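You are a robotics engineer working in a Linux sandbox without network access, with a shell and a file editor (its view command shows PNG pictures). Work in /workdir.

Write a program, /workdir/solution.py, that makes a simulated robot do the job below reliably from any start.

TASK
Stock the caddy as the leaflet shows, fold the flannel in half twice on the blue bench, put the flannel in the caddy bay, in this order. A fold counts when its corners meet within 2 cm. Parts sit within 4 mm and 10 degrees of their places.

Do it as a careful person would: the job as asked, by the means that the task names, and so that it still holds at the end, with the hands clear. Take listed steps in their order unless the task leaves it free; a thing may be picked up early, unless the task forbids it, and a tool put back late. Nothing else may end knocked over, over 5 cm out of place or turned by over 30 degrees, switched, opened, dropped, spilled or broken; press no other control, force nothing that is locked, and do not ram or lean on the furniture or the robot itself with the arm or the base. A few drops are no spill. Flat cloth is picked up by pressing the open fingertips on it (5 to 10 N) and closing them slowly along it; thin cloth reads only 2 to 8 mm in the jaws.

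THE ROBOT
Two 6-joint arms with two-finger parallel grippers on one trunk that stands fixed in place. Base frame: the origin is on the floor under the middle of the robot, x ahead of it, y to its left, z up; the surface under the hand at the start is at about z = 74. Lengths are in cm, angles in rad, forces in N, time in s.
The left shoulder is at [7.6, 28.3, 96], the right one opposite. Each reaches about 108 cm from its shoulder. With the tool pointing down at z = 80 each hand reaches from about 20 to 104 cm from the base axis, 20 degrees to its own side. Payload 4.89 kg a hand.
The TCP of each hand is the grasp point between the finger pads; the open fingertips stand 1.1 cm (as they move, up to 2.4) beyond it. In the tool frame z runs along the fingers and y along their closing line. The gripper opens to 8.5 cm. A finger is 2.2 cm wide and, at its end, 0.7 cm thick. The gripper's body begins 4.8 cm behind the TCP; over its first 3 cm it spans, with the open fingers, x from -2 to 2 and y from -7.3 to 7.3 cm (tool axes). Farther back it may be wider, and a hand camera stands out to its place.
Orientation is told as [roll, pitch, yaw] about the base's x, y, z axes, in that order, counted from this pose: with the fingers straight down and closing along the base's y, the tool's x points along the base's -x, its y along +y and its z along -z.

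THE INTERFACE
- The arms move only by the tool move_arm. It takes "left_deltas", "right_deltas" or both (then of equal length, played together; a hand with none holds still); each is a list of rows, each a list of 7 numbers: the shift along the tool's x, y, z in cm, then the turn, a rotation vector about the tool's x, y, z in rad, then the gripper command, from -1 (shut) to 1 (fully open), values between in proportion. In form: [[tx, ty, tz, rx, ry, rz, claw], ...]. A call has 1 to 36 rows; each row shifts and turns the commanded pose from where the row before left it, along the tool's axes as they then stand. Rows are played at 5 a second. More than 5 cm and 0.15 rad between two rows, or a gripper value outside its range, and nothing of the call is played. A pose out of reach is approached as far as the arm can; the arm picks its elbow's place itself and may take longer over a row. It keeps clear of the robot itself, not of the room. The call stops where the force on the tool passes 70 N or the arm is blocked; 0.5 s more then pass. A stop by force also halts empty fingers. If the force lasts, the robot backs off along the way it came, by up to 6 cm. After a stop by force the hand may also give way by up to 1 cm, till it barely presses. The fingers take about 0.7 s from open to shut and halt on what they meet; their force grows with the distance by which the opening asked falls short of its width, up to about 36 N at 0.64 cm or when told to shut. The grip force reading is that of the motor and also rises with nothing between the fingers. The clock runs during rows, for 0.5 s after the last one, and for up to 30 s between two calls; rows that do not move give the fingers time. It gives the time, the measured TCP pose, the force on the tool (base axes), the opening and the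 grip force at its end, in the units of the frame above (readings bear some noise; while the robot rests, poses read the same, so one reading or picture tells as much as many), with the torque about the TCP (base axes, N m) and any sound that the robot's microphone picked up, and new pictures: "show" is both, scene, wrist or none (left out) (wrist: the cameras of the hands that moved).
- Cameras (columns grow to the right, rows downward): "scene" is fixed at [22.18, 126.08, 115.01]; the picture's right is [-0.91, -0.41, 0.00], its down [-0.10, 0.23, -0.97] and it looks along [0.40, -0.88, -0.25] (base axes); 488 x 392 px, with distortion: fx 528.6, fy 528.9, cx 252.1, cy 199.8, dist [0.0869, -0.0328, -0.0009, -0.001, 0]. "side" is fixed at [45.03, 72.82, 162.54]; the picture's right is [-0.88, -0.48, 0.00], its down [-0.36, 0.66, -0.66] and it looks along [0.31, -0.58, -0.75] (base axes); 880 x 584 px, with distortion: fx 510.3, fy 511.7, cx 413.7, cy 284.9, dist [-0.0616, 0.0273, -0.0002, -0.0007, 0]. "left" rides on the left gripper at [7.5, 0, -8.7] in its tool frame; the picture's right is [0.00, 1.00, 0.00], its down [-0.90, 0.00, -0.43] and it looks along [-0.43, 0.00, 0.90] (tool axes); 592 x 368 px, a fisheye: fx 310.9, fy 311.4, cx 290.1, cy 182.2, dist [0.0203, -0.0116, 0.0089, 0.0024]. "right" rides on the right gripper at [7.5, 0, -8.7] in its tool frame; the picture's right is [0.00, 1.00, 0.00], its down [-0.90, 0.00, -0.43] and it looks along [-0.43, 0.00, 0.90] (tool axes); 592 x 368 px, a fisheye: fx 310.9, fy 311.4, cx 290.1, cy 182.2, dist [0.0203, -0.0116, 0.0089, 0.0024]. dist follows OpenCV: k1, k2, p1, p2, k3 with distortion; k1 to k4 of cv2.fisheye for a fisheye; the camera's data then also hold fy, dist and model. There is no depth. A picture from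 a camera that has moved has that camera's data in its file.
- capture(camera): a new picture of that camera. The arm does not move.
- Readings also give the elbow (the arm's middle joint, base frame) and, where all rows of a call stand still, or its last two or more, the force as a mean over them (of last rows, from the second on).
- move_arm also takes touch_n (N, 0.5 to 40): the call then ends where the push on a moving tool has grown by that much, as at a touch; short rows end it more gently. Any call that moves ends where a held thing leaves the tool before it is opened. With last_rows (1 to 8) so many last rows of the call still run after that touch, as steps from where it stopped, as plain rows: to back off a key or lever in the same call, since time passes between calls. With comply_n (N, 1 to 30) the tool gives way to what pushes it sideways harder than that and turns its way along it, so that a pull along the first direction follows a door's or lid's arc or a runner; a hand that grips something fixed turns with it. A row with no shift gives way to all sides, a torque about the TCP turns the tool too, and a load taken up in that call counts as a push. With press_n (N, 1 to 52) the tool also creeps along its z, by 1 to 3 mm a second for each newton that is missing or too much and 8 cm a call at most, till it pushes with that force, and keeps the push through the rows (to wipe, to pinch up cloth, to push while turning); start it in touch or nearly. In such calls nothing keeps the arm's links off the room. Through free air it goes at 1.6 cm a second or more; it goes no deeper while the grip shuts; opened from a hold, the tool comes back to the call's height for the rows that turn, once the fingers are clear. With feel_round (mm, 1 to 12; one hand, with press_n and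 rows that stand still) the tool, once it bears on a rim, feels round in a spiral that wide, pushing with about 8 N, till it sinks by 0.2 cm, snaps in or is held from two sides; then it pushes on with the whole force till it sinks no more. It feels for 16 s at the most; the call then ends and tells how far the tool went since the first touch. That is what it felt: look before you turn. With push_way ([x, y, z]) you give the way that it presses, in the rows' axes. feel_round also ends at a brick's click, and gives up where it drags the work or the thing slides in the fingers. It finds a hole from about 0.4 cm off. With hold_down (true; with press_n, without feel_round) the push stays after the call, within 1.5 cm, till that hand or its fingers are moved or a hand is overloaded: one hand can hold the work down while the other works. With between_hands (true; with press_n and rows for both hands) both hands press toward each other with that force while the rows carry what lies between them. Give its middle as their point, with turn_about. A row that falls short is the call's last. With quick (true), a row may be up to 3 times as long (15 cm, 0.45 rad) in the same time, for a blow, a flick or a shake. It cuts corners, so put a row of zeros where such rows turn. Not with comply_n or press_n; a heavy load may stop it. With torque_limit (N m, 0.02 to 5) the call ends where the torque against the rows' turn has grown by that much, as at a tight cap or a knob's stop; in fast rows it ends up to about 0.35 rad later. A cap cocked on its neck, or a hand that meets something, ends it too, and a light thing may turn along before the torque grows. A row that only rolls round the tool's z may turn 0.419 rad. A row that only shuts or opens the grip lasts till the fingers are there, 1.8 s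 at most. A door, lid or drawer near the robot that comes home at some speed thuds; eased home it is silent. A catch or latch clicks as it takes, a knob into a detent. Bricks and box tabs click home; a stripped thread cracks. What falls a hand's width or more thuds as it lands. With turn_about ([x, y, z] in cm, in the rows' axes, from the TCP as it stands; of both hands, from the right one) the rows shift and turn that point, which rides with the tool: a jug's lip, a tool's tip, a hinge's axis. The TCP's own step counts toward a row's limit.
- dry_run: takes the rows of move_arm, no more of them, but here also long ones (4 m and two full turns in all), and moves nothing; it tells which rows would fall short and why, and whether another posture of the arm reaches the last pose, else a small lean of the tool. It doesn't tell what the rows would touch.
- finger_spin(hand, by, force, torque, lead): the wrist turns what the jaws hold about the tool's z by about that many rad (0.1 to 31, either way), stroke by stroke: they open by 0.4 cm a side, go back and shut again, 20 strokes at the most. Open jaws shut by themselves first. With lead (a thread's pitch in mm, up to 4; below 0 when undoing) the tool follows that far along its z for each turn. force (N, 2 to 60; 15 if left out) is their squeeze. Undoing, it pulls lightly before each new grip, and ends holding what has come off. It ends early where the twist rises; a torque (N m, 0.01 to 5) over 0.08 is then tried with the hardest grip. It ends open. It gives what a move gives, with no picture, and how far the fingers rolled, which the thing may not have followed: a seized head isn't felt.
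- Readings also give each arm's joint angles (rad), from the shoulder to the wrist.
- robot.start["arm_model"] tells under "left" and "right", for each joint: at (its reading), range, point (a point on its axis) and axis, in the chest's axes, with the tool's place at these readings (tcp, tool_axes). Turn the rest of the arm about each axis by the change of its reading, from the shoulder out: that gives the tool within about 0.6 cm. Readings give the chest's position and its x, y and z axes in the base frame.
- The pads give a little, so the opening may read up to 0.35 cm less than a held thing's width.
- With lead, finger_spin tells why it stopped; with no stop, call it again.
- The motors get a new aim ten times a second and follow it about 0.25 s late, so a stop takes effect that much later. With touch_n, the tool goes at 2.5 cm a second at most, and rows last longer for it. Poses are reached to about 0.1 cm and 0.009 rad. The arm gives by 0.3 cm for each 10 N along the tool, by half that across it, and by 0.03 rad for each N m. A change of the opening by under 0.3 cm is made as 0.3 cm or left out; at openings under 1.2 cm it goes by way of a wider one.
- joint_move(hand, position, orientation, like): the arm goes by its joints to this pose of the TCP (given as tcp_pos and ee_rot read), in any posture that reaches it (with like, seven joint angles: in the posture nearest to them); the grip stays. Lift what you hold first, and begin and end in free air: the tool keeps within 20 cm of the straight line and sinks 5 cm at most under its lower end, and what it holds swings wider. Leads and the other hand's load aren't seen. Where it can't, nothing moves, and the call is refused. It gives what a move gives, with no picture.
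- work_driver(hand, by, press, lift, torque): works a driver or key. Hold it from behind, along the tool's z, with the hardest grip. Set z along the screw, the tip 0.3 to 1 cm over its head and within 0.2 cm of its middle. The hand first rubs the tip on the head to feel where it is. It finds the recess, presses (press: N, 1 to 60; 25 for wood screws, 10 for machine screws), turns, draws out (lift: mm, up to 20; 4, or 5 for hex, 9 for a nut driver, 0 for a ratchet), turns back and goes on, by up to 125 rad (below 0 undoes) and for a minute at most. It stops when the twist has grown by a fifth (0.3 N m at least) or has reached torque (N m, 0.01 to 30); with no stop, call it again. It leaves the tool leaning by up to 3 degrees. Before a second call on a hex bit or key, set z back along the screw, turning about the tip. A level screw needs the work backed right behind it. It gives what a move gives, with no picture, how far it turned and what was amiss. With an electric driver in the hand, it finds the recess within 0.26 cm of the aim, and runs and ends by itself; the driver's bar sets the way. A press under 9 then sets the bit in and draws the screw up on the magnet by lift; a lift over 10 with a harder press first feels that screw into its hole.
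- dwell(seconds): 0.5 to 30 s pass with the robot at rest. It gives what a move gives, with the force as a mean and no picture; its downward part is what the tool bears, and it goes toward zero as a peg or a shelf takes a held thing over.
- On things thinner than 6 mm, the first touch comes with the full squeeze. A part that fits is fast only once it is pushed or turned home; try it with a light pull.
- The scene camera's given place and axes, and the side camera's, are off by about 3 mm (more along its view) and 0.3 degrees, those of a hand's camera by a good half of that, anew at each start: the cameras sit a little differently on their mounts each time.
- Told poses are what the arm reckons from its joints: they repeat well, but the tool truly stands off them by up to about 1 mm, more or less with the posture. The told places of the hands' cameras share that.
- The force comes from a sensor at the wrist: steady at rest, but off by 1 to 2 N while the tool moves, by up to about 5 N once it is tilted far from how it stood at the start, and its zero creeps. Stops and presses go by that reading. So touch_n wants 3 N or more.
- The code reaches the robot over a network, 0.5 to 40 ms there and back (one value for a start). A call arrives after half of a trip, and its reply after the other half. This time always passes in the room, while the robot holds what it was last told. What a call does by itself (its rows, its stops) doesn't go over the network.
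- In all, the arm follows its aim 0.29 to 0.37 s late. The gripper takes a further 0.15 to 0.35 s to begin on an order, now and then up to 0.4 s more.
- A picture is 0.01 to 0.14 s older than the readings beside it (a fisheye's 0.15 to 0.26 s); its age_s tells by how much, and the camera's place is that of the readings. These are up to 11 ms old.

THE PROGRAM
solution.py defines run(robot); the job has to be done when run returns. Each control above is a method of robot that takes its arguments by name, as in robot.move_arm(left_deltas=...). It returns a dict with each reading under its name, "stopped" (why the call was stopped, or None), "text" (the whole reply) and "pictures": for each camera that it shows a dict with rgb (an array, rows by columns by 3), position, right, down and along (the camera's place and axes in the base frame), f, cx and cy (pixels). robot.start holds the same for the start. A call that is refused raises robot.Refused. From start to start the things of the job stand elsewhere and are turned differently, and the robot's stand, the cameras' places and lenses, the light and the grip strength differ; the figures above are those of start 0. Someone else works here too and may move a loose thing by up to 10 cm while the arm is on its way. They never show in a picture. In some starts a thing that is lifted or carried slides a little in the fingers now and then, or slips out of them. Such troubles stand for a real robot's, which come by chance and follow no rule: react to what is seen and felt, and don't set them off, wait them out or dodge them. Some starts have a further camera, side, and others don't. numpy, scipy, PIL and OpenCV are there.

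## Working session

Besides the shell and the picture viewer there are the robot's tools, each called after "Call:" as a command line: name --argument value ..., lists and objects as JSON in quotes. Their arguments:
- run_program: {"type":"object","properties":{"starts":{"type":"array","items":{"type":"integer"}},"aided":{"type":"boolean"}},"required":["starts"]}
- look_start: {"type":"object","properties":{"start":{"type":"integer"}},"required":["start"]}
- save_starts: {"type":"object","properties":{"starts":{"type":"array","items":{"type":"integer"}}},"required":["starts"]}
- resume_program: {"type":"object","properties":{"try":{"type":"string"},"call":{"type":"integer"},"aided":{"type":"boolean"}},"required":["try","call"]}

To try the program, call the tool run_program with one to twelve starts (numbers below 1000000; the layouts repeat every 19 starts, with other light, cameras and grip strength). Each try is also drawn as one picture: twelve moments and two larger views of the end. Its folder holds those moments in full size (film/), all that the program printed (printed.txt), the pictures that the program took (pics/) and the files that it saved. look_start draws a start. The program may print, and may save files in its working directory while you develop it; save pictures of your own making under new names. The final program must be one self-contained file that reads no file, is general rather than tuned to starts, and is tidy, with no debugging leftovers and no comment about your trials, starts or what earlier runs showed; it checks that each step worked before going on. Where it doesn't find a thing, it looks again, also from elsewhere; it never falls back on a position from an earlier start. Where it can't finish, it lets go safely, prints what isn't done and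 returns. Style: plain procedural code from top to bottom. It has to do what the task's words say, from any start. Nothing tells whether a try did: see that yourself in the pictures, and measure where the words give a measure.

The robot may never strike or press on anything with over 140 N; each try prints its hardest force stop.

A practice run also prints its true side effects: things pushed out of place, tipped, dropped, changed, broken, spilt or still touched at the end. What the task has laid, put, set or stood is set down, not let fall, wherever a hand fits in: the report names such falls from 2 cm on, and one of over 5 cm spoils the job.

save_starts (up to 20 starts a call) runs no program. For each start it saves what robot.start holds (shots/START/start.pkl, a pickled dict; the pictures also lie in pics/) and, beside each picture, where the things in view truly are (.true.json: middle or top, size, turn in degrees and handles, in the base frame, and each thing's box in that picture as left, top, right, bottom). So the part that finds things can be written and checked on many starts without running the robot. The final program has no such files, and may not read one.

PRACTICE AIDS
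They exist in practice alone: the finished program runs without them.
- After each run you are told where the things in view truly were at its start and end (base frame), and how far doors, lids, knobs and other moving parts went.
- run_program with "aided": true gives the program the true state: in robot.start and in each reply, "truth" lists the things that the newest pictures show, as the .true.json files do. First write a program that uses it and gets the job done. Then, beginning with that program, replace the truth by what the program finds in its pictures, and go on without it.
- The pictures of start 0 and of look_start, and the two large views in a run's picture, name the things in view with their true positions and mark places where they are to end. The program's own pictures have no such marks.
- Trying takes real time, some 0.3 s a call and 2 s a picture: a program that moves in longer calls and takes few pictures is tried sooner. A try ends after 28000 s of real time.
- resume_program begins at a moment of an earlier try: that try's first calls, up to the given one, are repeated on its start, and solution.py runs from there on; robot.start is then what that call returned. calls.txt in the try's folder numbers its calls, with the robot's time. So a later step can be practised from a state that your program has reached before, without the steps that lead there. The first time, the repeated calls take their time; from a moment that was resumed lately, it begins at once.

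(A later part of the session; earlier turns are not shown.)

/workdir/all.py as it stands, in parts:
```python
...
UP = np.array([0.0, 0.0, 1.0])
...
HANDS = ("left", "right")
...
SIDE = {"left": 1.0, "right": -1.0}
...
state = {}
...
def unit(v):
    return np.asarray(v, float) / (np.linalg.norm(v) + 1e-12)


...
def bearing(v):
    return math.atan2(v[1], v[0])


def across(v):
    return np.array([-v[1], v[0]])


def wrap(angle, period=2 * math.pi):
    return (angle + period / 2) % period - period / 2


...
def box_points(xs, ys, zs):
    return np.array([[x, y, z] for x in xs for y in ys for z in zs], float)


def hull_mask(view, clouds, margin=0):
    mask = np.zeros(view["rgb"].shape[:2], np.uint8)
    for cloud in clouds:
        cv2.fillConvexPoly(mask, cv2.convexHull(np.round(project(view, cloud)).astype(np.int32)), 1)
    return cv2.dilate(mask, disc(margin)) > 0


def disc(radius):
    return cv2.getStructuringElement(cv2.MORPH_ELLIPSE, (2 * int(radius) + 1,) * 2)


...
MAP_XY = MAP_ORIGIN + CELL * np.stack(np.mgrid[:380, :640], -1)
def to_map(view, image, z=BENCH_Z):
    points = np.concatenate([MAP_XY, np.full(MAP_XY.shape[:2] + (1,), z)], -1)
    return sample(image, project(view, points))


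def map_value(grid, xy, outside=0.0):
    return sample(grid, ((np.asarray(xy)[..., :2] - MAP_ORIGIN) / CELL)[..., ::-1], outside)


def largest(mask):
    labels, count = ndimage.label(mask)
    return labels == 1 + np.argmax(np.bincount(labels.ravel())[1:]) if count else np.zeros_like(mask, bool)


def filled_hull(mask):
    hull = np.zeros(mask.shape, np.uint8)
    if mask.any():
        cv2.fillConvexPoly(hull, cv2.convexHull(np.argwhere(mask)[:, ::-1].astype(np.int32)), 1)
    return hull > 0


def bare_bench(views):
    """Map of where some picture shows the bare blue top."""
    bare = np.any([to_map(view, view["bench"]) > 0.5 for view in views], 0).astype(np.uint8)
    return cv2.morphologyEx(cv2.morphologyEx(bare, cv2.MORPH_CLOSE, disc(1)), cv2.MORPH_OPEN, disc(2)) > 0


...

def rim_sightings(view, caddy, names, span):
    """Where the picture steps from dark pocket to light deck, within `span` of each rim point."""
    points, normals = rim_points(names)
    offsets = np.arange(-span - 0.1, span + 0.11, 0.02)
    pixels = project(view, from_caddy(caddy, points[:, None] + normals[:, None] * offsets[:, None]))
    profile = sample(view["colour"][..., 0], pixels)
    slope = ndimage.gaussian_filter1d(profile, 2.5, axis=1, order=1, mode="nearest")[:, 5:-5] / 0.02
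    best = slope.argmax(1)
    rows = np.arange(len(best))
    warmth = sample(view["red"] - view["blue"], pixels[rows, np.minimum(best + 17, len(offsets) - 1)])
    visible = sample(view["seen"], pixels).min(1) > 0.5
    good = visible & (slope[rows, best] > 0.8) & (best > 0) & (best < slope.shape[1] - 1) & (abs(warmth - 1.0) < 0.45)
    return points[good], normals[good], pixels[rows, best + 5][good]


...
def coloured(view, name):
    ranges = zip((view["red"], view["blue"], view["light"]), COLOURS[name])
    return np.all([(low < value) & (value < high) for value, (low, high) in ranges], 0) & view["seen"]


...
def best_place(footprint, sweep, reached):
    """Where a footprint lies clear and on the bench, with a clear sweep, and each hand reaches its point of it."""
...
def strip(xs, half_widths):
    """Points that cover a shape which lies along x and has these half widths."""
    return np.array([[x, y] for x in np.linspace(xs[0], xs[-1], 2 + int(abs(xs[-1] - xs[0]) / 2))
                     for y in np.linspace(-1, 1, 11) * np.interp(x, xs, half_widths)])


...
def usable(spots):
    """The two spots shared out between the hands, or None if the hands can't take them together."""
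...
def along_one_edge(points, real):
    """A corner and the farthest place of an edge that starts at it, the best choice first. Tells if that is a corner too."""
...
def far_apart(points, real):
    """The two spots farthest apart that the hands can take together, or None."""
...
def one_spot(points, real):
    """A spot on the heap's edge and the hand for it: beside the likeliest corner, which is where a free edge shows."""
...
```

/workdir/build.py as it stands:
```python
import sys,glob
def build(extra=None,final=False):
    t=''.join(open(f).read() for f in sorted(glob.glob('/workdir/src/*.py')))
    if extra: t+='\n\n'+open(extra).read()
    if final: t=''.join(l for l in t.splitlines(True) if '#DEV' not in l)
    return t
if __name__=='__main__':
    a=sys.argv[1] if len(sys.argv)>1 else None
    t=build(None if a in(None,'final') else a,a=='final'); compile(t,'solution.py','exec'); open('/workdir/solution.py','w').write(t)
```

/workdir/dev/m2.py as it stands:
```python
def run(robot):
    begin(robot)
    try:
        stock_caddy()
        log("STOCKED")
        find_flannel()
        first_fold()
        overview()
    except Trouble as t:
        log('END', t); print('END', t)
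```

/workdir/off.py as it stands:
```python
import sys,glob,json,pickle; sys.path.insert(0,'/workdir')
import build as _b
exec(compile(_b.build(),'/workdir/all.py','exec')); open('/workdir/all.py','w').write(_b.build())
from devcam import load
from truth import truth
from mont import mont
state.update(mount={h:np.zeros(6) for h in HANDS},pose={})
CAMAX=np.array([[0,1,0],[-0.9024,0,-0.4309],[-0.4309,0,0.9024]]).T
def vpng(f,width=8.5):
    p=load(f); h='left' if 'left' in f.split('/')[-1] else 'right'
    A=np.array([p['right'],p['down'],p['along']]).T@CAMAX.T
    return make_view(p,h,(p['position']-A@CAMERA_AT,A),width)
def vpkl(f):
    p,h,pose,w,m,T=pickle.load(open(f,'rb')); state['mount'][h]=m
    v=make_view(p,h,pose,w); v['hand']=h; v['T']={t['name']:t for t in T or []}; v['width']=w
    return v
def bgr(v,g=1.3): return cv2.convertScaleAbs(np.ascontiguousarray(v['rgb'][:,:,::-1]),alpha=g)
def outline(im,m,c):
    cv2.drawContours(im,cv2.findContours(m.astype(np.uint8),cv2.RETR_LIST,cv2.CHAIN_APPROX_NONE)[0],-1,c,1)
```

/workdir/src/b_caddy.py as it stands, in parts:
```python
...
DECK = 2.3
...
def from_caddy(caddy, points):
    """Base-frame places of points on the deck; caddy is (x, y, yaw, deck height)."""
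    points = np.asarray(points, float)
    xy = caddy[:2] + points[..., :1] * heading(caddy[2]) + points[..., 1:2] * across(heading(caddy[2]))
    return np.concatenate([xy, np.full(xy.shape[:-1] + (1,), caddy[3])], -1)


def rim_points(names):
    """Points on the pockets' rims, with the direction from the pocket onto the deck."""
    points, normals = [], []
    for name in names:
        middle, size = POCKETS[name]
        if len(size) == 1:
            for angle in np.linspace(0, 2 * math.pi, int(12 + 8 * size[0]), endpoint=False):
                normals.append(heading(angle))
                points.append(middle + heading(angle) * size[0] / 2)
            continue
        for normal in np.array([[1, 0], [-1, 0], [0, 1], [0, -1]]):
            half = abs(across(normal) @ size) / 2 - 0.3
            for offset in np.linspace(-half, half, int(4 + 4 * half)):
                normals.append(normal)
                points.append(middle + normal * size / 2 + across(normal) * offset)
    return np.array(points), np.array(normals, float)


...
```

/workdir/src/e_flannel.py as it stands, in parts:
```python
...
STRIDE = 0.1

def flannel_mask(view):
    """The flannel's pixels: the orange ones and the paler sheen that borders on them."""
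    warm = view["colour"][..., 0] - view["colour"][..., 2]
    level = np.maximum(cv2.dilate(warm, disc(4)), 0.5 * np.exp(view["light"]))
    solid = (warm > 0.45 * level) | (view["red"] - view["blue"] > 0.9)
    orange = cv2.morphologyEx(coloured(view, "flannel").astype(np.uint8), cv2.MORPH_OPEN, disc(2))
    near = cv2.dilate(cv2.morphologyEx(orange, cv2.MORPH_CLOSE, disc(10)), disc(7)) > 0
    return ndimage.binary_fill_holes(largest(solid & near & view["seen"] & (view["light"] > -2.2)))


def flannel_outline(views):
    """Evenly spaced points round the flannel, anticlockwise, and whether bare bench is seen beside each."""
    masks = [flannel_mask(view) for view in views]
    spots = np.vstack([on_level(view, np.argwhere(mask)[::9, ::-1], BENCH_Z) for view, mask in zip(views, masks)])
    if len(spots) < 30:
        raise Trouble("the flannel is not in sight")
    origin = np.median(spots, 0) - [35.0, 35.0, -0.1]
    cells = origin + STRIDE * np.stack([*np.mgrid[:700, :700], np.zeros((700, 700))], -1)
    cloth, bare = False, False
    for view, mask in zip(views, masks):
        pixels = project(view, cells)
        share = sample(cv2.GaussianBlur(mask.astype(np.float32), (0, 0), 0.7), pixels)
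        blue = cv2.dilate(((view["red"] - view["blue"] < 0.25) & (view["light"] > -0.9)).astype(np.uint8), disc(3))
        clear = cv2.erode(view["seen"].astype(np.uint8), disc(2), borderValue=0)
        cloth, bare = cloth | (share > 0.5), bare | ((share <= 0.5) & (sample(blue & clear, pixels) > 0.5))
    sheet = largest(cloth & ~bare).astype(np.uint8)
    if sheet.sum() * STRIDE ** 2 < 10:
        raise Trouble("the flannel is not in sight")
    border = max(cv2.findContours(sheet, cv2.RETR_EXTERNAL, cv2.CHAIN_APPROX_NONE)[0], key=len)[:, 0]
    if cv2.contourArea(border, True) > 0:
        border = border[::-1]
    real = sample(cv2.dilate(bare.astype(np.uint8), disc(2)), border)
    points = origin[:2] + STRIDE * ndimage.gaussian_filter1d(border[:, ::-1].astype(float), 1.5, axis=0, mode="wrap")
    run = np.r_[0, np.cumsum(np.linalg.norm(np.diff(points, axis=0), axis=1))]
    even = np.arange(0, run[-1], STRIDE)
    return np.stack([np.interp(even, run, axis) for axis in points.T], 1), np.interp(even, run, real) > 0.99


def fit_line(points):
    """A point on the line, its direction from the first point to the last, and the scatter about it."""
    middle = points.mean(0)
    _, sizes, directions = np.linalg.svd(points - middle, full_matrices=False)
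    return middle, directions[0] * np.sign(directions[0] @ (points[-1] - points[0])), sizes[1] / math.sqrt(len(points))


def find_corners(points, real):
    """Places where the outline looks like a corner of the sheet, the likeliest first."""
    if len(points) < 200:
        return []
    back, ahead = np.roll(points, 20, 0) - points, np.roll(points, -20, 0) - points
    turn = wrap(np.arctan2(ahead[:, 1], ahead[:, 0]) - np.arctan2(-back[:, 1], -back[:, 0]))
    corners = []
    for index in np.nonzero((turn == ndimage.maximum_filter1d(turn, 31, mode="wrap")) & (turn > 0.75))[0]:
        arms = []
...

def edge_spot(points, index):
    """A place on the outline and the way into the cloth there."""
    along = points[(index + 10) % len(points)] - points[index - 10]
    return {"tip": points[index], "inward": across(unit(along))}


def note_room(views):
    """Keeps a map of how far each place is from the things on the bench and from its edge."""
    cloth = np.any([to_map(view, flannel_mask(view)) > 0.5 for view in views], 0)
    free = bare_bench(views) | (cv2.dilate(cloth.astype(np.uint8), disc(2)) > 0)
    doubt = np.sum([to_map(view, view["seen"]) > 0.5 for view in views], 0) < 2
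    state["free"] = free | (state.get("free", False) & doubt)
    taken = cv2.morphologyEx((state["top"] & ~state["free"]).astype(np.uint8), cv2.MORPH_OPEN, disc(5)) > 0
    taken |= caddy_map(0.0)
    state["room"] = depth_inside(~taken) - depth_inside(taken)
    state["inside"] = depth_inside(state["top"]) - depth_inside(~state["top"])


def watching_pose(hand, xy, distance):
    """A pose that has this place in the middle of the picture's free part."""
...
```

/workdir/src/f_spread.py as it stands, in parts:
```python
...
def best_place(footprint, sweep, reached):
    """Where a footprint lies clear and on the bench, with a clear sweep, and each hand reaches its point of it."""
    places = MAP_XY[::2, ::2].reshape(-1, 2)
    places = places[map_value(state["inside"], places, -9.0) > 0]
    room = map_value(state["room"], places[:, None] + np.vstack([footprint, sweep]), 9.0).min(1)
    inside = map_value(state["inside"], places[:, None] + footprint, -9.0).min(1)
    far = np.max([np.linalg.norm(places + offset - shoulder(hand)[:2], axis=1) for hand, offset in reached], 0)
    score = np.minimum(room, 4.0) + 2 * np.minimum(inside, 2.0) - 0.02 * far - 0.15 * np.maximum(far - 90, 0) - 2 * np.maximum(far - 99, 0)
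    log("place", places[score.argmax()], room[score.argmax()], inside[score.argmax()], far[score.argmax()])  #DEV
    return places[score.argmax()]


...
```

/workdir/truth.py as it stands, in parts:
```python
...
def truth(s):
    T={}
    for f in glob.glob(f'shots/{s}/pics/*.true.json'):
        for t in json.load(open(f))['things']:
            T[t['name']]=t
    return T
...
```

```bash
cd /workdir; python3 - <<'E'
s=open('src/e_flannel.py').read()
a=s.index('def flannel_mask'); b=s.index('def flannel_outline')
s=s[:a]+'''def flannel_mask(view):
    """The flannel's pixels. Its sheen is as pale as the caddy's wood, so before the caddy only full orange counts."""
    warm = view["colour"][..., 0] - view["colour"][..., 2]
    level = np.maximum(cv2.dilate(warm, disc(4)), 0.5 * np.exp(view["light"]))
    solid = (warm > 0.45 * level) | (view["red"] - view["blue"] > 0.9)
    orange = cv2.morphologyEx(coloured(view, "flannel").astype(np.uint8), cv2.MORPH_OPEN, disc(2)) > 0
    caddy = hull_mask(view, caddy_clouds(), 4)
    pale = cv2.morphologyEx(((view["red"] > 0.4) & (view["blue"] < -0.25) & ~caddy).astype(np.uint8), cv2.MORPH_OPEN, disc(2))
    labels, count = ndimage.label(solid & (cv2.dilate(pale | orange, disc(5)) > 0) & view["seen"])
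    votes = np.bincount(labels[orange & (view["red"] > 0.62)], minlength=count + 1) * (np.arange(count + 1) > 0)
    return ndimage.binary_fill_holes(labels == votes.argmax()) & (votes.max() > 60)


'''+s[b:]
s=s.replace('''(view["light"] > -0.9)).astype''','''(view["light"] > -0.9) & view["seen"]).astype''')
s=s.replace('''clear = cv2.erode(view["seen"].astype(np.uint8), disc(2), borderValue=0)''','''clear = cv2.erode(view["seen"].astype(np.uint8), disc(4), borderValue=0)''')
open('src/e_flannel.py','w').write(s)
s=open('src/b_caddy.py').read()
s=s.replace('''def rim_points''','''def caddy_clouds():
    """Convex point sets that cover the caddy and what stands in its pockets."""
    boxes = (box_points((-15.3, 15.3), (-11.3, 11.3), (-DECK, 0.7)), box_points((-14.7, -8.3), (-9.8, 10.0), (0.0, 3.9)))
    return [from_caddy(state["caddy"], box[:, :2]) + box[:, 2:] * UP for box in boxes]


def rim_points''',1)
open('src/b_caddy.py','w').write(s)
s=open('off.py').read()
s=s.replace("    return v\ndef bgr","""    import re
    st=int(re.search(r'start(\\d+)',f).group(1))%19; t=truth(st); b=(t if isinstance(t,dict) else {x['name']:x for x in t})['caddy bay']['top']; state['caddy']=np.array([b[0]-3.8,b[1],0,76.3])
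    return v\ndef bgr""")
open('off.py','w').write(s)
E
python3 t6.py && python3 build.py dev/m2.py
```

```text
0.35958385467529297
0.1657547950744629
0.1633920669555664
0.1503603458404541
0.08020830154418945
0.0780632495880127
0.09728026390075684
0.08679533004760742
```

View /workdir/v/a.png

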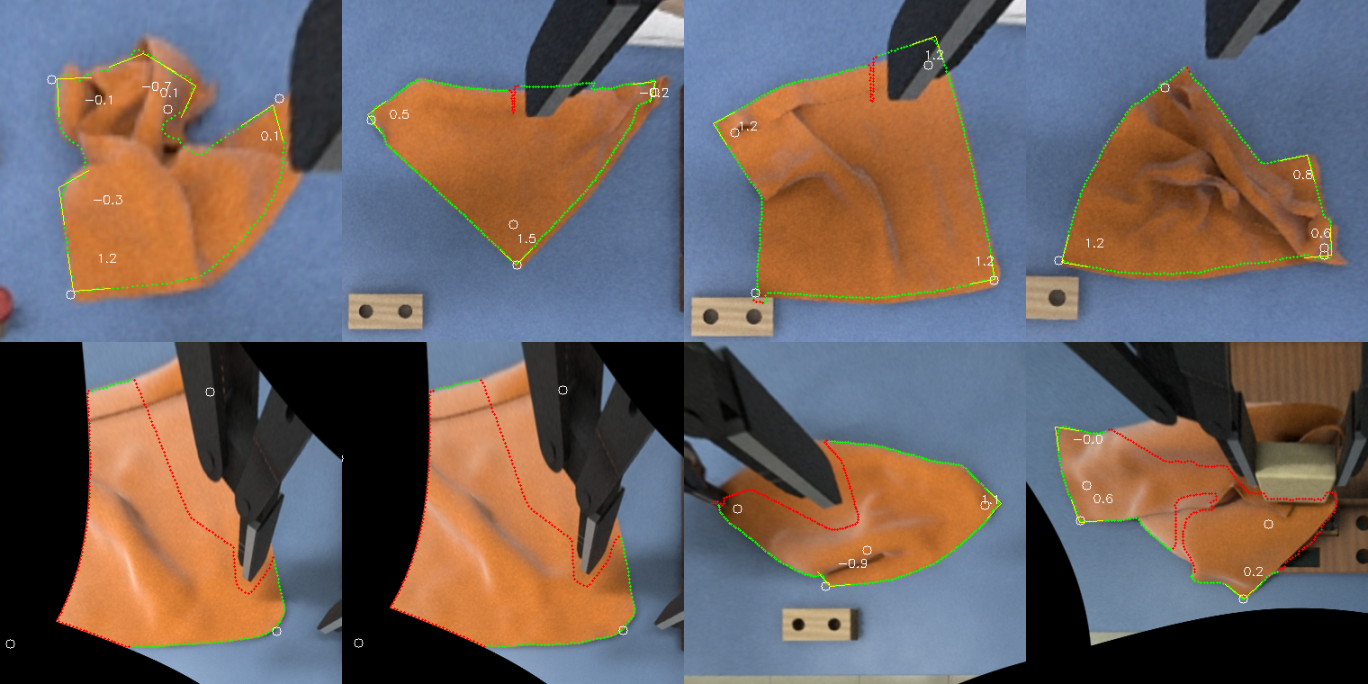

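```bash
cd /workdir; python3 - <<'E'
s=open('src/e_flannel.py').read()
s=s.replace('''    sheet = largest(cloth & ~bare).astype(np.uint8)''','''    sheet = largest((cv2.morphologyEx(cloth.astype(np.uint8), cv2.MORPH_CLOSE, disc(10)) > 0) & ~bare).astype(np.uint8)''')
a=s.index('def find_corners'); b=s.index('def edge_spot')
s=s[:a]+'''def straight_run(points, real, index, way, skip):
    """The line that the outline follows from `skip` points past the index on, and for how long."""
    cells = (index + way * np.arange(skip, 300)) % len(points)
    line, length = fit_line(points[cells[:20]]), 20
    for end in range(25, len(cells), 5):
        longer = fit_line(points[cells[:end]])
        stray = abs((points[cells[end]] - longer[0]) @ across(longer[1]))
        if longer[2] > 0.06 + 0.0012 * end or stray > 0.25 + 0.003 * end or not real[cells[end]]:
            break
        line, length = longer if end <= 70 else line, end
    return (*line, (skip + length) * STRIDE, real[cells[:20]].mean())


def corner_at(points, real, index, skip):
    """The corner that two straight runs make round this point, or None."""
    first, out, rough, length, seen = straight_run(points, real, index, 1, skip)
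    second, home, other_rough, other_length, other_seen = straight_run(points, real, index, -1, skip)
    angle = wrap(bearing(home) - bearing(out))
    if not 0.6 < angle < 2.3 or min(seen, other_seen) < 0.7 or not real[index]:
        return None
    apex = first + out * np.linalg.solve(np.array([out, -home]).T, second - first)[0]
    inward = unit(out + home)
    blunt = ((points[(index + np.arange(-20, 21)) % len(points)] - apex) @ inward).min()
    score = (0.1 * min(length, 8) + 0.1 * min(other_length, 8) - 2.0 * abs(angle - math.pi / 2)
             - 0.6 * abs(blunt - 0.25) - 3.0 * (rough + other_rough) - 0.01 * (skip - 8))
    return {"apex": apex, "tip": apex + (blunt - 0.2) * inward, "inward": inward, "arms": (out, home),
            "lengths": (length, other_length), "angle": angle, "blunt": blunt, "score": score}


def find_corners(points, real):
    """Places where the outline looks like a corner of the sheet, the likeliest first."""
    back, ahead = points - np.roll(points, 25, 0), np.roll(points, -25, 0) - points
    turn = wrap(np.arctan2(ahead[:, 1], ahead[:, 0]) - np.arctan2(back[:, 1], back[:, 0]))
    corners = []
    for index in np.nonzero((turn == ndimage.maximum_filter1d(turn, 41, mode="wrap")) & (turn > 0.7))[0]:
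        fits = [corner for corner in (corner_at(points, real, index, skip) for skip in (8, 22)) if corner]
        corners += sorted(fits, key=lambda corner: -corner["score"])[:1]
    return sorted(corners, key=lambda corner: -corner["score"])


'''+s[b:]
open('src/e_flannel.py','w').write(s)
E
python3 t6.py >/dev/null && python3 build.py dev/m2.py; cat > t8.py <<'E'
from t6 import *
vs=[vpkl(f'runs/005_start0/v000{i}.pkl') for i in (2,3,5,6)]
state['top']=filled_hull(largest(bare_bench(vs))); note_room(vs)
half = strip((0.0, 16.0), (15.0, 15.0))
near = best_place(half, strip((-6.0, 20.0), (15.0, 15.0)), [(hand, np.array([17.0, SIDE[hand] * 14])) for hand in HANDS]); print(near)
state['near edge'],state['lane']=near
p,r=flannel_outline(vs); print(far_apart(p,r), one_spot(p,r), along_one_edge(p,r))
for f in (['008_start0/v0017','008_start0/v0018'],['009_start0/v0019','009_start0/v0020']):
    vs=[vpkl('runs/'+x+'.pkl') for x in f]; note_room(vs); p,r=flannel_outline(vs); t=time.time()
    print([(round(c[0],1),c[1][0]['tip'],c[1][1]['tip'],c[2],usable(c[1]) is not None) for c in along_one_edge(p,r)]); print([s['tip'] for s in far_apart(p,r).values()],time.time()-t)
print([ (c['tip'],c['score'],c['blunt']) for c in find_corners(*flannel_outline([vpkl('runs/010_start0/v0013.pkl')]))])
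for h in HANDS: print(watching_pose(h,[85,0],45)[0],watching_pose(h,[100,10*SIDE[h]],45)[0])
E
python3 t8.py
```

```text
[ 61.  -14.5]
None ('left', {'tip': array([80.71, 16.54]), 'inward': array([1. , 0.1])}) []
[(np.float64(4.0), array([ 73.02, -10.51]), array([93.03,  9.13]), True, True), (np.float64(2.8), array([93.03,  9.13]), array([ 73.02, -10.51]), True, True), (np.float64(1.1), array([ 73.02, -10.51]), array([91.81,  8.7 ]), False, True), (np.float64(0.8), array([ 73.02, -10.51]), array([ 91.22, -25.6 ]), False, True)]
[array([89.7 ,  7.13]), array([ 94.36, -27.05])] 0.0709538459777832
[(np.float64(4.3), array([ 71.31, -24.66]), array([100.44, -17.45]), True, False), (np.float64(3.2), array([89.98,  9.18]), array([100.44, -17.45]), True, True), (np.float64(2.5), array([100.44, -17.45]), array([89.98,  9.18]), True, True), (np.float64(2.5), array([100.44, -17.45]), array([ 71.31, -24.66]), True, False), (np.float64(0.7), array([ 71.31, -24.66]), array([ 97.46, -18.59]), False, False), (np.float64(-1.0), array([100.44, -17.45]), array([90.98,  7.63]), False, True), (np.float64(-1.1), array([100.44, -17.45]), array([ 75.08, -24.15]), False, False)]
[array([69.05,  3.05]), array([ 96.24, -19.  ])] 0.1123664379119873
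[(array([ 71.5 , -24.84]), np.float64(0.2791182723562938), np.float64(1.4736270974287213))]
[ 79.32   1.64 108.75] [ 89.25  12.78 107.46]
[ 79.32  -1.64 108.75] [ 89.25 -12.78 107.46]
```

```bash
cd /workdir; cat > t8.py <<'E'
from t6 import *
vs=[vpkl(f'runs/005_start0/v000{i}.pkl') for i in (2,3,5,6)]
state['top']=filled_hull(largest(bare_bench(vs))); note_room(vs)
xy=MAP_XY[state['top']]; print(xy.min(0),xy.max(0))
for x in np.arange(59,64,.5): print(x,map_value(state['inside'],np.array([[x,-14.5]])),map_value(state['room'],np.array([[x,0.5]])))
im=np.dstack([state['top']*120,(state['room']<0)*255,state['free']*120]).astype(np.uint8)[::-1,::-1]
cv2.imwrite('v/a.png',im)
E
python3 t8.py
```

```text
[ 59.   -69.25] [129.75  51.25]
59.0 [0.25] [6.83]
59.5 [0.75] [6.37]
60.0 [1.25] [5.93]
60.5 [1.75] [5.49]
61.0 [2.25] [5.06]
61.5 [2.75] [4.65]
62.0 [3.25] [4.26]
62.5 [3.75] [3.89]
63.0 [4.25] [3.54]
63.5 [4.75] [3.18]
```

View /workdir/v/a.png

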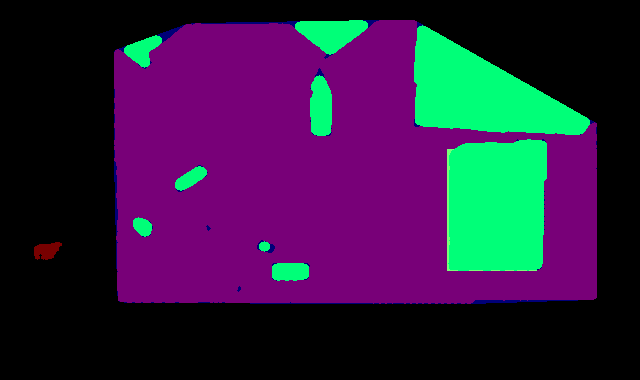

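```bash
cd /workdir; python3 - <<'E'
s=open('src/e_flannel.py').read()
s=s.replace('''    doubt = np.sum([to_map(view, view["seen"]) > 0.5 for view in views], 0) < 2
    state["free"] = free | (state.get("free", False) & doubt)
''','''    doubt = np.sum([to_map(view, cv2.erode(view["seen"].astype(np.uint8), disc(3), borderValue=0)) > 0.5 for view in views], 0)
    state["free"] = free | (state.get("free", doubt == 0) & (doubt < 2))
''').replace('doubt','sightings')
open('src/e_flannel.py','w').write(s)
s=open('src/f_spread.py').read()
s=s.replace("2 * np.minimum(inside, 2.0)","2 * np.minimum(inside, 3.0)")
open('src/f_spread.py','w').write(s)
E
python3 t8.py | head -1; python3 build.py dev/m2.py
```

```text
[ 59.   -69.25] [129.75  51.25]
```

Call:
run_program --starts '[0,1,2,3,4,5,10,12]' --aided true

```text
start 0: the program ran to its end; ended at 759 s after 407 calls; force stops 0; side effects: none; picture: runs/011_start0/film.png
truly, at the start (base frame, cm): cream jar middle [77.6, 42.9, 76.3], turned -107.0 degrees; welt brush middle [89.7, 31.7, 75.9], turned -58.0 degrees; suede eraser middle [73.2, 13.4, 75.7], turned 69.0 degrees; white dauber middle [62.6, 19.9, 76.9], turned -127.0 degrees; red dauber middle [77.7, 27.4, 76.9], turned 180.0 degrees; flannel middle [91.1, 15.1, 75.8], its own corners [[97.4, 22.6, 74.4], [95.0, 13.3, 74.1], [95.9, 4.3, 76.1], [80.1, 21.1, 74.1]], 28% lying open; blue bench top [94.7, -9.7, 74.0], turned -90.0 degrees; caddy bay top [86.2, -43.2, 74.5], turned -90.0 degrees; dauber block middle [67.2, 7.3, 75.0], turned -90.0 degrees; shine caddy middle [82.4, -43.2, 75.5], turned -90.0 degrees
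truly, at the end (base frame, cm): cream jar middle [70.8, -35.3, 76.8], turned -137.0 degrees; welt brush middle [72.8, -44.5, 76.4], turned -91.0 degrees; suede eraser middle [68.8, -44.3, 76.2], turned 90.0 degrees; white dauber middle [68.9, -51.8, 77.3], turned -142.0 degrees; red dauber middle [72.7, -51.8, 77.3], turned 149.0 degrees; flannel middle [81.6, 28.6, 74.6], its own corners [[84.2, 46.7, 74.1], [69.9, 27.3, 74.1], [97.9, 13.2, 74.1], [73.6, 21.4, 74.1]], 50% lying open; blue bench top [94.7, -9.7, 74.0], turned -90.0 degrees; caddy bay top [86.2, -43.4, 74.5], turned -91.0 degrees; nail tin middle [82.2, 66.5, 74.8], turned -90.0 degrees; spool middle [92.7, 66.5, 75.1], turned -90.0 degrees; laces middle [72.2, 66.5, 74.9], turned -85.0 degrees; dubbin tin middle [82.2, 76.0, 74.8], turned -90.0 degrees; heel middle [92.7, 76.0, 74.8], turned -82.0 degrees; glue middle [72.2, 76.0, 74.9], turned -85.0 degrees; dauber block middle [67.2, 7.3, 75.0], turned -90.0 degrees; shine caddy middle [82.4, -43.4, 75.5], turned -91.0 degrees
truly, parts that move: spares box inner wall turns from 90 (shut) to 0 (open) degrees: -0 at the start, -0 to -0 on the way, -0 at the end
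END the flannel is not folded

start 1: the program ran to its end; ended at 295 s after 225 calls; force stops 0; side effects: none; picture: runs/011_start1/film.png
truly, at the start (base frame, cm): cream jar middle [62.1, 40.6, 76.3], turned -107.0 degrees; welt brush middle [63.0, 31.6, 75.9], turned -71.0 degrees; suede eraser middle [87.3, 38.1, 75.7], turned -105.0 degrees; white dauber middle [64.5, 19.8, 76.9], turned 90.0 degrees; red dauber middle [76.9, 3.0, 76.9], turned 136.0 degrees; flannel middle [87.3, 19.4, 76.3], its own corners [[94.9, 27.5, 76.5], [90.5, 17.7, 74.1], [92.4, 9.9, 77.1], [80.1, 23.9, 74.1]], 26% lying open; blue bench top [89.7, -4.7, 74.0], turned -90.0 degrees; caddy bay top [81.2, -38.2, 74.5], turned -90.0 degrees; dauber block middle [62.2, 12.3, 75.0], turned -90.0 degrees; shine caddy middle [77.4, -38.2, 75.5], turned -90.0 degrees; laces middle [67.2, 71.5, 74.9], turned -85.0 degrees
truly, at the end (base frame, cm): cream jar middle [65.9, -30.4, 76.8], turned -151.0 degrees; welt brush middle [67.6, -39.4, 76.4], turned -90.0 degrees; suede eraser middle [64.0, -39.4, 76.2], turned -90.0 degrees; white dauber middle [65.6, -3.2, 75.0], turned 30.0 degrees; red dauber middle [76.9, 3.0, 76.9], turned 136.0 degrees; flannel middle [87.3, 19.4, 76.3], its own corners [[94.9, 27.5, 76.5], [90.5, 17.7, 74.1], [92.4, 9.9, 77.1], [80.1, 23.9, 74.1]], 26% lying open; blue bench top [89.7, -4.7, 74.0], turned -90.0 degrees; caddy bay top [81.2, -38.2, 74.5], turned -90.0 degrees; dauber block middle [62.2, 12.3, 75.0], turned -90.0 degrees; shine caddy middle [77.4, -38.2, 75.5], turned -90.0 degrees
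the white dauber slipped out of the fingers
the fingers met something beside the white dauber
the fingers met something beside the white dauber
the fingers met something beside the white dauber
the fingers met something beside the white dauber
the fingers met something beside the white dauber
END the white dauber is not in the caddy

start 2: the program ran to its end; ended at 221 s after 153 calls; force stops 0; side effects: none; picture: runs/011_start2/film.png
truly, at the start (base frame, cm): cream jar middle [74.0, 41.1, 76.3], turned -98.0 degrees; welt brush middle [63.6, 42.3, 75.9], turned 80.0 degrees; suede eraser middle [84.0, 29.5, 75.7], turned 106.0 degrees; white dauber middle [64.5, 23.6, 76.9], turned -138.0 degrees; red dauber middle [72.5, 29.5, 76.9], turned 75.0 degrees; flannel middle [85.1, 15.5, 75.8], its own corners [[93.5, 23.2, 75.6], [88.7, 13.6, 74.1], [84.8, 4.0, 79.2], [77.6, 22.0, 74.1]], 28% lying open; blue bench top [89.7, -9.7, 74.0], turned -90.0 degrees; caddy bay top [81.2, -43.2, 74.5], turned -90.0 degrees; dauber block middle [62.2, 7.3, 75.0], turned -90.0 degrees; laces middle [67.2, 66.5, 74.9], turned -85.0 degrees
truly, at the end (base frame, cm): cream jar middle [66.0, -35.5, 76.8], turned -132.0 degrees; welt brush middle [70.3, -7.7, 75.3], turned 110.0 degrees; suede eraser middle [84.0, 29.5, 75.7], turned 106.0 degrees; white dauber middle [64.5, 23.6, 76.9], turned -138.0 degrees; red dauber middle [72.5, 29.5, 76.9], turned 75.0 degrees; flannel middle [85.1, 15.5, 75.8], its own corners [[93.5, 23.2, 75.6], [88.7, 13.6, 74.1], [84.8, 4.0, 79.2], [77.6, 22.0, 74.1]], 28% lying open; blue bench top [89.7, -9.7, 74.0], turned -90.0 degrees; caddy bay top [81.2, -43.2, 74.5], turned -90.0 degrees; dauber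 block middle [62.2, 7.3, 75.0], turned -90.0 degrees; shine caddy middle [77.4, -43.2, 75.5], turned -90.0 degrees; laces middle [67.2, 66.5, 74.9], turned -85.0 degrees
the brush slipped out of the fingers
the grip on the brush failed
the grip on the brush failed
the grip on the brush failed
the grip on the brush failed
END the brush is not in the caddy

start 3: the program ran to its end; ended at 555 s after 351 calls; force stops 1, the hardest at 102 N; side effects: none; picture: runs/011_start3/film.png
truly, at the start (base frame, cm): cream jar middle [83.5, 7.5, 76.3], turned 99.0 degrees; welt brush middle [75.2, 29.7, 75.9], turned -81.0 degrees; suede eraser middle [92.1, 49.5, 75.7], turned -81.0 degrees; white dauber middle [68.5, 35.9, 76.9], turned -30.0 degrees; red dauber middle [73.5, 3.4, 76.9], turned 169.0 degrees; flannel middle [94.5, 20.1, 76.0], its own corners [[104.7, 25.0, 75.9], [98.3, 17.6, 74.1], [93.8, 11.4, 78.2], [89.0, 27.5, 74.1]], 26% lying open; blue bench top [94.7, -4.7, 74.0], turned -90.0 degrees; caddy bay top [86.2, -38.2, 74.5], turned -90.0 degrees; dauber block middle [67.2, 12.3, 75.0], turned -90.0 degrees; shine caddy middle [82.4, -38.2, 75.5], turned -90.0 degrees
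truly, at the end (base frame, cm): cream jar middle [70.9, -30.3, 76.8], turned 68.0 degrees; welt brush middle [72.8, -39.3, 76.4], turned -90.0 degrees; suede eraser middle [68.9, -39.2, 76.2], turned -90.0 degrees; white dauber middle [69.0, -46.7, 77.3], turned -61.0 degrees; red dauber middle [72.8, -46.7, 77.3], turned 163.0 degrees; flannel middle [81.6, -1.7, 76.0], its own corners [[77.0, -3.4, 74.3], [89.8, -4.1, 74.4], [83.8, -0.5, 74.1], [72.9, 6.1, 74.1]], 26% lying open; blue bench top [94.7, -4.7, 74.0], turned -90.0 degrees; caddy bay top [86.2, -38.2, 74.5], turned -90.0 degrees; dauber block middle [67.2, 12.3, 75.0], turned -90.0 degrees; leaflet middle [111.2, -29.1, 87.3], turned -92.0 degrees; shine caddy middle [82.4, -38.2, 75.5], turned -90.0 degrees
truly, parts that move: spares box inner wall turns from 90 (shut) to 0 (open) degrees: -0 at the start, -0 to -0 on the way, -0 at the end
END the flannel is not folded

start 4: the program ran to its end; ended at 281 s after 224 calls; force stops 0; side effects: none; picture: runs/011_start4/film.png
truly, at the start (base frame, cm): cream jar middle [60.6, 37.2, 76.3], turned -109.0 degrees; welt brush middle [63.4, 51.7, 75.9], turned 100.0 degrees; suede eraser middle [59.9, 30.1, 75.7], turned -11.0 degrees; white dauber middle [54.0, 32.8, 76.9], turned 168.0 degrees; red dauber middle [69.7, 10.2, 76.9], turned -156.0 degrees; flannel middle [80.0, 24.9, 75.9], its own corners [[85.8, 33.2, 74.2], [84.4, 22.4, 74.1], [79.9, 13.1, 77.9], [73.2, 30.7, 74.1]], 31% lying open; blue bench top [84.7, 0.3, 74.0], turned -90.0 degrees; caddy bay top [76.2, -33.2, 74.5], turned -90.0 degrees; dauber block middle [57.2, 17.3, 75.0], turned -90.0 degrees; shine caddy middle [72.4, -33.2, 75.5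], turned -90.0 degrees; laces middle [62.2, 76.5, 74.9], turned -85.0 degrees
truly, at the end (base frame, cm): cream jar middle [60.9, -25.5, 76.8], turned -139.0 degrees; welt brush middle [62.9, -34.4, 76.4], turned 90.0 degrees; suede eraser middle [58.9, -34.4, 76.2], turned -90.0 degrees; white dauber middle [54.0, 32.8, 76.9], turned 168.0 degrees; red dauber middle [69.7, 10.2, 76.9], turned -156.0 degrees; flannel middle [80.0, 24.9, 75.9], its own corners [[85.8, 33.2, 74.2], [84.4, 22.4, 74.1], [79.9, 13.1, 77.9], [73.2, 30.7, 74.1]], 31% lying open; blue bench top [84.7, 0.3, 74.0], turned -90.0 degrees; caddy bay top [76.2, -33.2, 74.5], turned -90.0 degrees; dauber block middle [57.2, 17.3, 75.0], turned -90.0 degrees
the grip on the brush failed
the fingers met something beside the white dauber
the fingers met something beside the white dauber
the fingers met something beside the white dauber
the fingers met something beside the white dauber
the fingers met something beside the white dauber
the fingers met something beside the white dauber
END the white dauber is not in the caddy

start 5: the program ran to its end; ended at 636 s after 349 calls; force stops 2, the hardest at 101 N; side effects: none; picture: runs/011_start5/film.png
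truly, at the start (base frame, cm): cream jar middle [73.0, 40.6, 76.3], turned 112.0 degrees; welt brush middle [60.1, 1.9, 75.9], turned 171.0 degrees; suede eraser middle [59.6, 38.3, 75.7], turned -129.0 degrees; white dauber middle [66.2, 10.3, 76.9], turned 159.0 degrees; red dauber middle [52.3, 36.2, 76.9], turned -95.0 degrees; flannel middle [83.3, 26.8, 76.0], its own corners [[90.0, 32.5, 78.1], [88.4, 26.2, 74.1], [89.1, 18.3, 76.2], [75.2, 30.9, 74.1]], 26% lying open; blue bench top [84.7, 0.3, 74.0], turned -90.0 degrees; caddy bay top [76.2, -33.2, 74.5], turned -90.0 degrees; shine caddy middle [72.4, -33.2, 75.5], turned -90.0 degrees; dauber block middle [57.2, 17.3, 75.0], turned -90.0 degrees; leaflet middle [100.9, -26.1, 87.3], turned -91.0 degrees
truly, at the end (base frame, cm): cream jar middle [60.9, -25.3, 76.8], turned 82.0 degrees; welt brush middle [62.6, -34.4, 76.4], turned 90.0 degrees; suede eraser middle [58.9, -34.2, 76.2], turned -90.0 degrees; white dauber middle [59.0, -41.7, 77.3], turned 144.0 degrees; red dauber middle [62.8, -41.7, 77.3], turned -110.0 degrees; flannel middle [89.0, 22.0, 76.1], its own corners [[95.1, 18.4, 74.1], [75.3, 25.0, 75.0], [91.6, 22.2, 74.1], [88.9, 26.8, 75.0]], 28% lying open; blue bench top [84.7, 0.3, 74.0], turned -90.0 degrees; caddy bay top [76.2, -33.2, 74.5], turned -90.0 degrees; shine caddy middle [72.4, -33.2, 75.5], turned -90.0 degrees; dauber block middle [57.2, 17.3, 75.0], turned -90.0 degrees
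END the flannel is not folded

start 10: the program ran to its end; ended at 500 s after 322 calls; force stops 0; side effects: none; picture: runs/011_start10/film.png
truly, at the start (base frame, cm): cream jar middle [76.1, 26.5, 76.3], turned -112.0 degrees; welt brush middle [93.3, 42.0, 75.9], turned -109.0 degrees; suede eraser middle [87.9, -5.7, 75.7], turned -96.0 degrees; white dauber middle [74.0, 34.4, 76.9], turned -23.0 degrees; red dauber middle [75.0, 41.5, 76.9], turned -130.0 degrees; flannel middle [100.8, 19.8, 76.0], its own corners [[107.1, 28.5, 74.8], [103.4, 18.8, 74.1], [105.1, 10.9, 78.0], [92.0, 23.8, 74.1]], 26% lying open; blue bench top [99.7, -4.7, 74.0], turned -90.0 degrees; caddy bay top [91.2, -38.2, 74.5], turned -90.0 degrees; dauber block middle [72.2, 12.3, 75.0], turned -90.0 degrees
truly, at the end (base frame, cm): cream jar middle [75.9, -30.4, 76.8], turned -142.0 degrees; welt brush middle [77.7, -39.4, 76.4], turned -90.0 degrees; suede eraser middle [73.9, -39.3, 76.2], turned -89.0 degrees; white dauber middle [73.9, -46.8, 77.3], turned -53.0 degrees; red dauber middle [77.8, -46.8, 77.3], turned -169.0 degrees; flannel middle [86.2, -1.2, 75.8], its own corners [[77.4, -2.9, 74.1], [77.0, 3.5, 74.1], [87.6, 3.1, 74.1], [87.7, -4.9, 77.8]], 21% lying open; blue bench top [99.7, -4.7, 74.0], turned -90.0 degrees; caddy bay top [91.2, -38.2, 74.5], turned -90.0 degrees
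END the flannel is not folded

start 12: the program ran to its end; ended at 345 s after 260 calls; force stops 0; side effects: none; picture: runs/011_start12/film.png
truly, at the start (base frame, cm): cream jar middle [82.1, 41.7, 76.3], turned -75.0 degrees; welt brush middle [79.6, 30.9, 75.9], turned -62.0 degrees; suede eraser middle [72.0, 43.8, 75.7], turned 2.0 degrees; white dauber middle [87.6, -0.6, 76.9], turned 46.0 degrees; red dauber middle [72.1, 35.3, 76.9], turned -24.0 degrees; flannel middle [95.7, 25.9, 76.2], its own corners [[101.2, 37.0, 74.7], [100.4, 25.5, 74.2], [103.0, 15.5, 76.3], [86.1, 30.2, 74.1]], 28% lying open; blue bench top [99.7, 0.3, 74.0], turned -90.0 degrees; caddy bay top [91.2, -33.2, 74.5], turned -90.0 degrees; dauber block middle [72.2, 17.3, 75.0], turned -90.0 degrees; laces middle [77.2, 76.5, 74.9], turned -85.0 degrees
truly, at the end (base frame, cm): cream jar middle [75.8, -25.3, 76.8], turned -97.0 degrees; welt brush middle [77.7, -34.4, 76.4], turned -90.0 degrees; suede eraser middle [73.9, -34.2, 76.2], turned 90.0 degrees; white dauber middle [76.4, 0.8, 75.0], turned 73.0 degrees; red dauber middle [72.1, 35.3, 76.9], turned -24.0 degrees; flannel middle [95.7, 25.9, 76.2], its own corners [[101.2, 37.0, 74.7], [100.4, 25.5, 74.2], [103.0, 15.5, 76.3], [86.1, 30.2, 74.1]], 28% lying open; blue bench top [99.7, 0.3, 74.0], turned -90.0 degrees; caddy bay top [91.2, -33.2, 74.5], turned -90.0 degrees; dauber block middle [72.2, 17.3, 75.0], turned -90.0 degrees; shine caddy middle [87.4, -33.2, 75.5], turned -90.0 degrees
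the grip on the jar failed
the grip on the white dauber failed
the grip on the white dauber failed
the grip on the white dauber failed
the grip on the white dauber failed
the grip on the white dauber failed
END the white dauber is not in the caddy
```

```bash
cd /workdir; for d in runs/011_*; do echo == $d; grep "TROUBLE\|END\|STOCKED\|CHOICE\|SPAN\|FT overview" $d/log.txt | sed 's/np.float64//g; s/array//g; s/flipped.*//; s/\[\[.*\]\] open/open/' | cut -c1-130; done
```

```text
== runs/011_start0
[298|210|381] STOCKED
[307|219|395] FT overview open 0.28 top 79.9 sides [17.37  9.61  9.26 23.15]
[307|219|395] CHOICE None False area 245.21047775589432
[343|233|494] FT overview open 0.45 top 77.4 sides [29.01  6.82 22.03 15.12]
[343|233|494] CHOICE [([75.33, -5.23]), ([ 83.75, -30.28])] False area 426.72416204062444
[357|242|523] TROUBLE the fingers met something beside the flannel
[379|252|564] FT overview open 0.37 top 77.6 sides [32.08  8.74 19.21 14.48]
[379|252|564] CHOICE [([89.2 , 44.79]), ([82.36, 15.52])] True area 342.64266207666515
[420|268|711] SPAN 27.690144656163657 -> 33.1489527001443 w [0.17, 0.2] 
[438|277|763] FT overview open 0.51 top 77.2 sides [32.37 13.9  24.05 17.2 ]
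[438|277|764] CHOICE [([80.69, 42.28]), ([72.76, 16.54])] False area 465.33880056504495
[493|296|910] SPAN 25.9846508024198 -> 26.354030247877425 w [0.28, 0.2] 
[515|305|979] FT overview open 0.58 top 76.7 sides [31.93  5.98 31.21 21.37]
[515|305|979] CHOICE [([91.7 , -3.58]), ([ 91.23, -30.74])] False area 529.9099103848127
[560|321|1172] TROUBLE the fingers did not catch the flannel
[584|331|1257] FT overview open 0.46 top 77.8 sides [25.39  8.64 31.91 19.29]
[584|331|1257] CHOICE [([88.88, 42.18]), ([71.32, 15.74])] False area 429.27431741751207
[632|350|1455] SPAN 30.163964821044335 -> 31.074498974133267 w [0.25, 0.25] 
[652|362|1516] FT overview open 0.35 top 76.7 sides [30.51 10.25 31.02 13.67]
[652|362|1516] CHOICE [([88.9 , 44.92]), ([83.36, 14.55])] False area 318.1050535453687
[680|375|1580] SPAN 30.091136199119415 -> 40.47989481294553 w [0.17, 0.17] 
[702|384|1635] FT overview open 0.52 top 75.4 sides [28.13 27.28 29.77 25.68]
[702|384|1635] CHOICE [([97.2 , 12.18]), ([ 96.48, -27.18])] False area 476.79168532319886
[740|400|1742] TROUBLE the fingers did not catch the flannel
[759|407|1792] END the flannel is not folded
== runs/011_start1
[236|163|314] TROUBLE the white dauber slipped out of the fingers
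[258|181|345] TROUBLE the fingers met something beside the white dauber
[266|190|357] TROUBLE the fingers met something beside the white dauber
[275|199|369] TROUBLE the fingers met something beside the white dauber
[285|208|385] TROUBLE the fingers met something beside the white dauber
[294|217|401] TROUBLE the fingers met something beside the white dauber
[295|219|404] END the white dauber is not in the caddy
== runs/011_start10
[314|216|399] STOCKED
[323|225|414] FT overview open 0.26 top 80.6 sides [15.83 10.41  8.97 18.79]
[323|225|414] CHOICE None False area 245.48685221553023
[340|232|462] TROUBLE an arm was stopped while it carried the flannel
[360|245|502] FT overview open 0.2 top 79.7 sides [5.69 0.33 7.77 2.11]
[360|245|502] CHOICE None False area 178.57356501707932
[384|252|563] TROUBLE an arm was stopped while it carried the flannel
[404|265|620] FT overview open 0.21 top 79.7 sides [11.13  6.41 10.61  8.81]
[404|265|620] CHOICE None False area 191.02977800616515
[416|269|638] TROUBLE the fingers met something beside the flannel
[426|275|653] FT overview open 0.21 top 79.7 sides [11.13  6.41 10.61  8.81]
[426|275|653] CHOICE None False area 191.94680735035178
[432|279|664] TROUBLE the fingers met something beside the flannel
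[442|285|680] FT overview open 0.21 top 79.7 sides [11.13  6.41 10.61  8.81]
[442|285|680] CHOICE None False area 192.4507950510549
[447|289|687] TROUBLE the fingers met something beside the flannel
[458|295|699] FT overview open 0.21 top 79.7 sides [11.13  6.41 10.61  8.81]
[458|295|699] CHOICE None False area 192.58353791811908
[464|299|709] TROUBLE the fingers met something beside the flannel
[473|305|721] FT overview open 0.21 top 79.7 sides [11.13  6.41 10.61  8.81]
[473|305|721] CHOICE None False area 191.78582751521367
[478|309|728] TROUBLE the fingers met something beside the flannel
[489|315|740] FT overview open 0.21 top 79.7 sides [11.13  6.41 10.61  8.81]
[489|315|740] CHOICE None False area 192.43128823688085
[494|319|749] TROUBLE the fingers met something beside the flannel
[500|322|755] END the flannel is not folded
== runs/011_start12
[50|29|79] TROUBLE the grip on the jar failed
[277|195|385] TROUBLE the grip on the white dauber failed
[294|210|407] TROUBLE the grip on the white dauber failed
[312|225|432] TROUBLE the grip on the white dauber failed
[330|240|452] TROUBLE the grip on the white dauber failed
[344|252|471] TROUBLE the grip on the white dauber failed
[345|254|474] END the white dauber is not in the caddy
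== runs/011_start2
[139|89|207] TROUBLE the brush slipped out of the fingers
[158|103|233] TROUBLE the grip on the brush failed
[179|118|260] TROUBLE the grip on the brush failed
[199|131|280] TROUBLE the grip on the brush failed
[220|146|300] TROUBLE the grip on the brush failed
[221|148|302] END the brush is not in the caddy
== runs/011_start3
[332|238|474] STOCKED
[341|247|493] FT overview open 0.26 top 80.6 sides [16.    9.95  8.69 17.29]
[341|247|493] CHOICE None False area 245.8721514532117
[353|251|510] TROUBLE the fingers met something beside the flannel
[364|257|532] FT overview open 0.26 top 80.6 sides [16.    9.95  8.69 17.29]
[364|257|532] CHOICE None False area 243.06925507830238
[375|261|548] TROUBLE the fingers met something beside the flannel
[386|267|561] FT overview open 0.26 top 80.6 sides [16.    9.95  8.69 17.29]
[386|267|561] CHOICE None False area 246.46850423444994
[399|271|570] TROUBLE the fingers met something beside the flannel
[410|277|579] FT overview open 0.26 top 80.6 sides [16.    9.95  8.69 17.29]
[410|277|579] CHOICE None False area 243.55952550666552
[417|281|585] TROUBLE the fingers met something beside the flannel
[428|287|595] FT overview open 0.26 top 80.6 sides [16.    9.95  8.69 17.29]
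[428|287|595] CHOICE None False area 244.4026574072559
[439|291|605] TROUBLE the fingers met something beside the flannel
[450|297|615] FT overview open 0.26 top 80.6 sides [16.    9.95  8.69 17.29]
[450|297|615] CHOICE None False area 243.6993840501127
[467|304|679] TROUBLE an arm was stopped while it carried the flannel
[487|317|745] FT overview open 0.2 top 80.6 sides [ 5.09 11.28 12.17 17.69]
[487|317|745] CHOICE None False area 167.15956758977518
[508|324|815] TROUBLE an arm was stopped while it carried the flannel
[529|337|874] FT overview open 0.17 top 81.6 sides [ 6.69 10.88  8.62  6.99]
[529|337|874] CHOICE None False area 156.66638405660706
[546|344|923] TROUBLE an arm was stopped while it carried the flannel
[555|351|947] END the flannel is not folded
== runs/011_start4
[137|90|194] TROUBLE the grip on the brush failed
[245|170|335] TROUBLE the fingers met something beside the white dauber
[252|179|346] TROUBLE the fingers met something beside the white dauber
[259|188|356] TROUBLE the fingers met something beside the white dauber
[266|197|368] TROUBLE the fingers met something beside the white dauber
[273|206|381] TROUBLE the fingers met something beside the white dauber
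[280|215|394] TROUBLE the fingers met something beside the white dauber
[281|217|397] END the white dauber is not in the caddy
== runs/011_start5
[284|200|403] STOCKED
[293|209|423] FT overview open 0.26 top 79.9 sides [15.41  7.63  8.2  18.88]
[293|209|423] CHOICE None False area 236.99685161704838
[321|217|506] TROUBLE the fingers did not catch the flannel
[332|223|525] FT overview open 0.31 top 79.8 sides [18.2   7.62 16.36 20.77]
[332|223|525] CHOICE [([90.17, 31.73]), ([80.77, 12.07])] False area 290.8533111214347
[365|239|620] TROUBLE the fingers did not catch the flannel
[392|252|694] FT overview open 0.31 top 78.9 sides [22.25  8.09 12.09 20.13]
[392|252|694] CHOICE None False area 284.5179662582741
[419|260|783] TROUBLE the fingers did not catch the flannel
[432|266|804] FT overview open 0.32 top 80.9 sides [18.24 12.56 14.9  19.21]
[432|266|804] CHOICE None False area 295.0491613394588
[452|273|869] TROUBLE an arm was stopped while it carried the flannel
[474|286|920] FT overview open 0.22 top 79.3 sides [ 3.89  9.33  3.2  10.38]
[474|286|920] CHOICE None False area 192.2749125196351
[502|294|1015] TROUBLE the fingers did not catch the flannel
[515|300|1045] FT overview open 0.25 top 79.9 sides [ 4.65  9.27  4.35 12.66]
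[515|300|1045] CHOICE None False area 232.40289696172476
[542|308|1168] TROUBLE the fingers did not catch the flannel
[553|314|1198] FT overview open 0.29 top 79.4 sides [ 5.83  6.77  7.32 12.44]
[553|314|1198] CHOICE None False area 266.99945149680207
[580|324|1319] TROUBLE an arm was stopped while it carried the flannel
[600|337|1417] FT overview open 0.23 top 80.9 sides [ 5.32 14.2  15.95  6.46]
[600|337|1417] CHOICE None False area 204.41697961734826
[628|346|1540] TROUBLE the fingers did not catch the flannel
[636|349|1553] END the flannel is not folded
```

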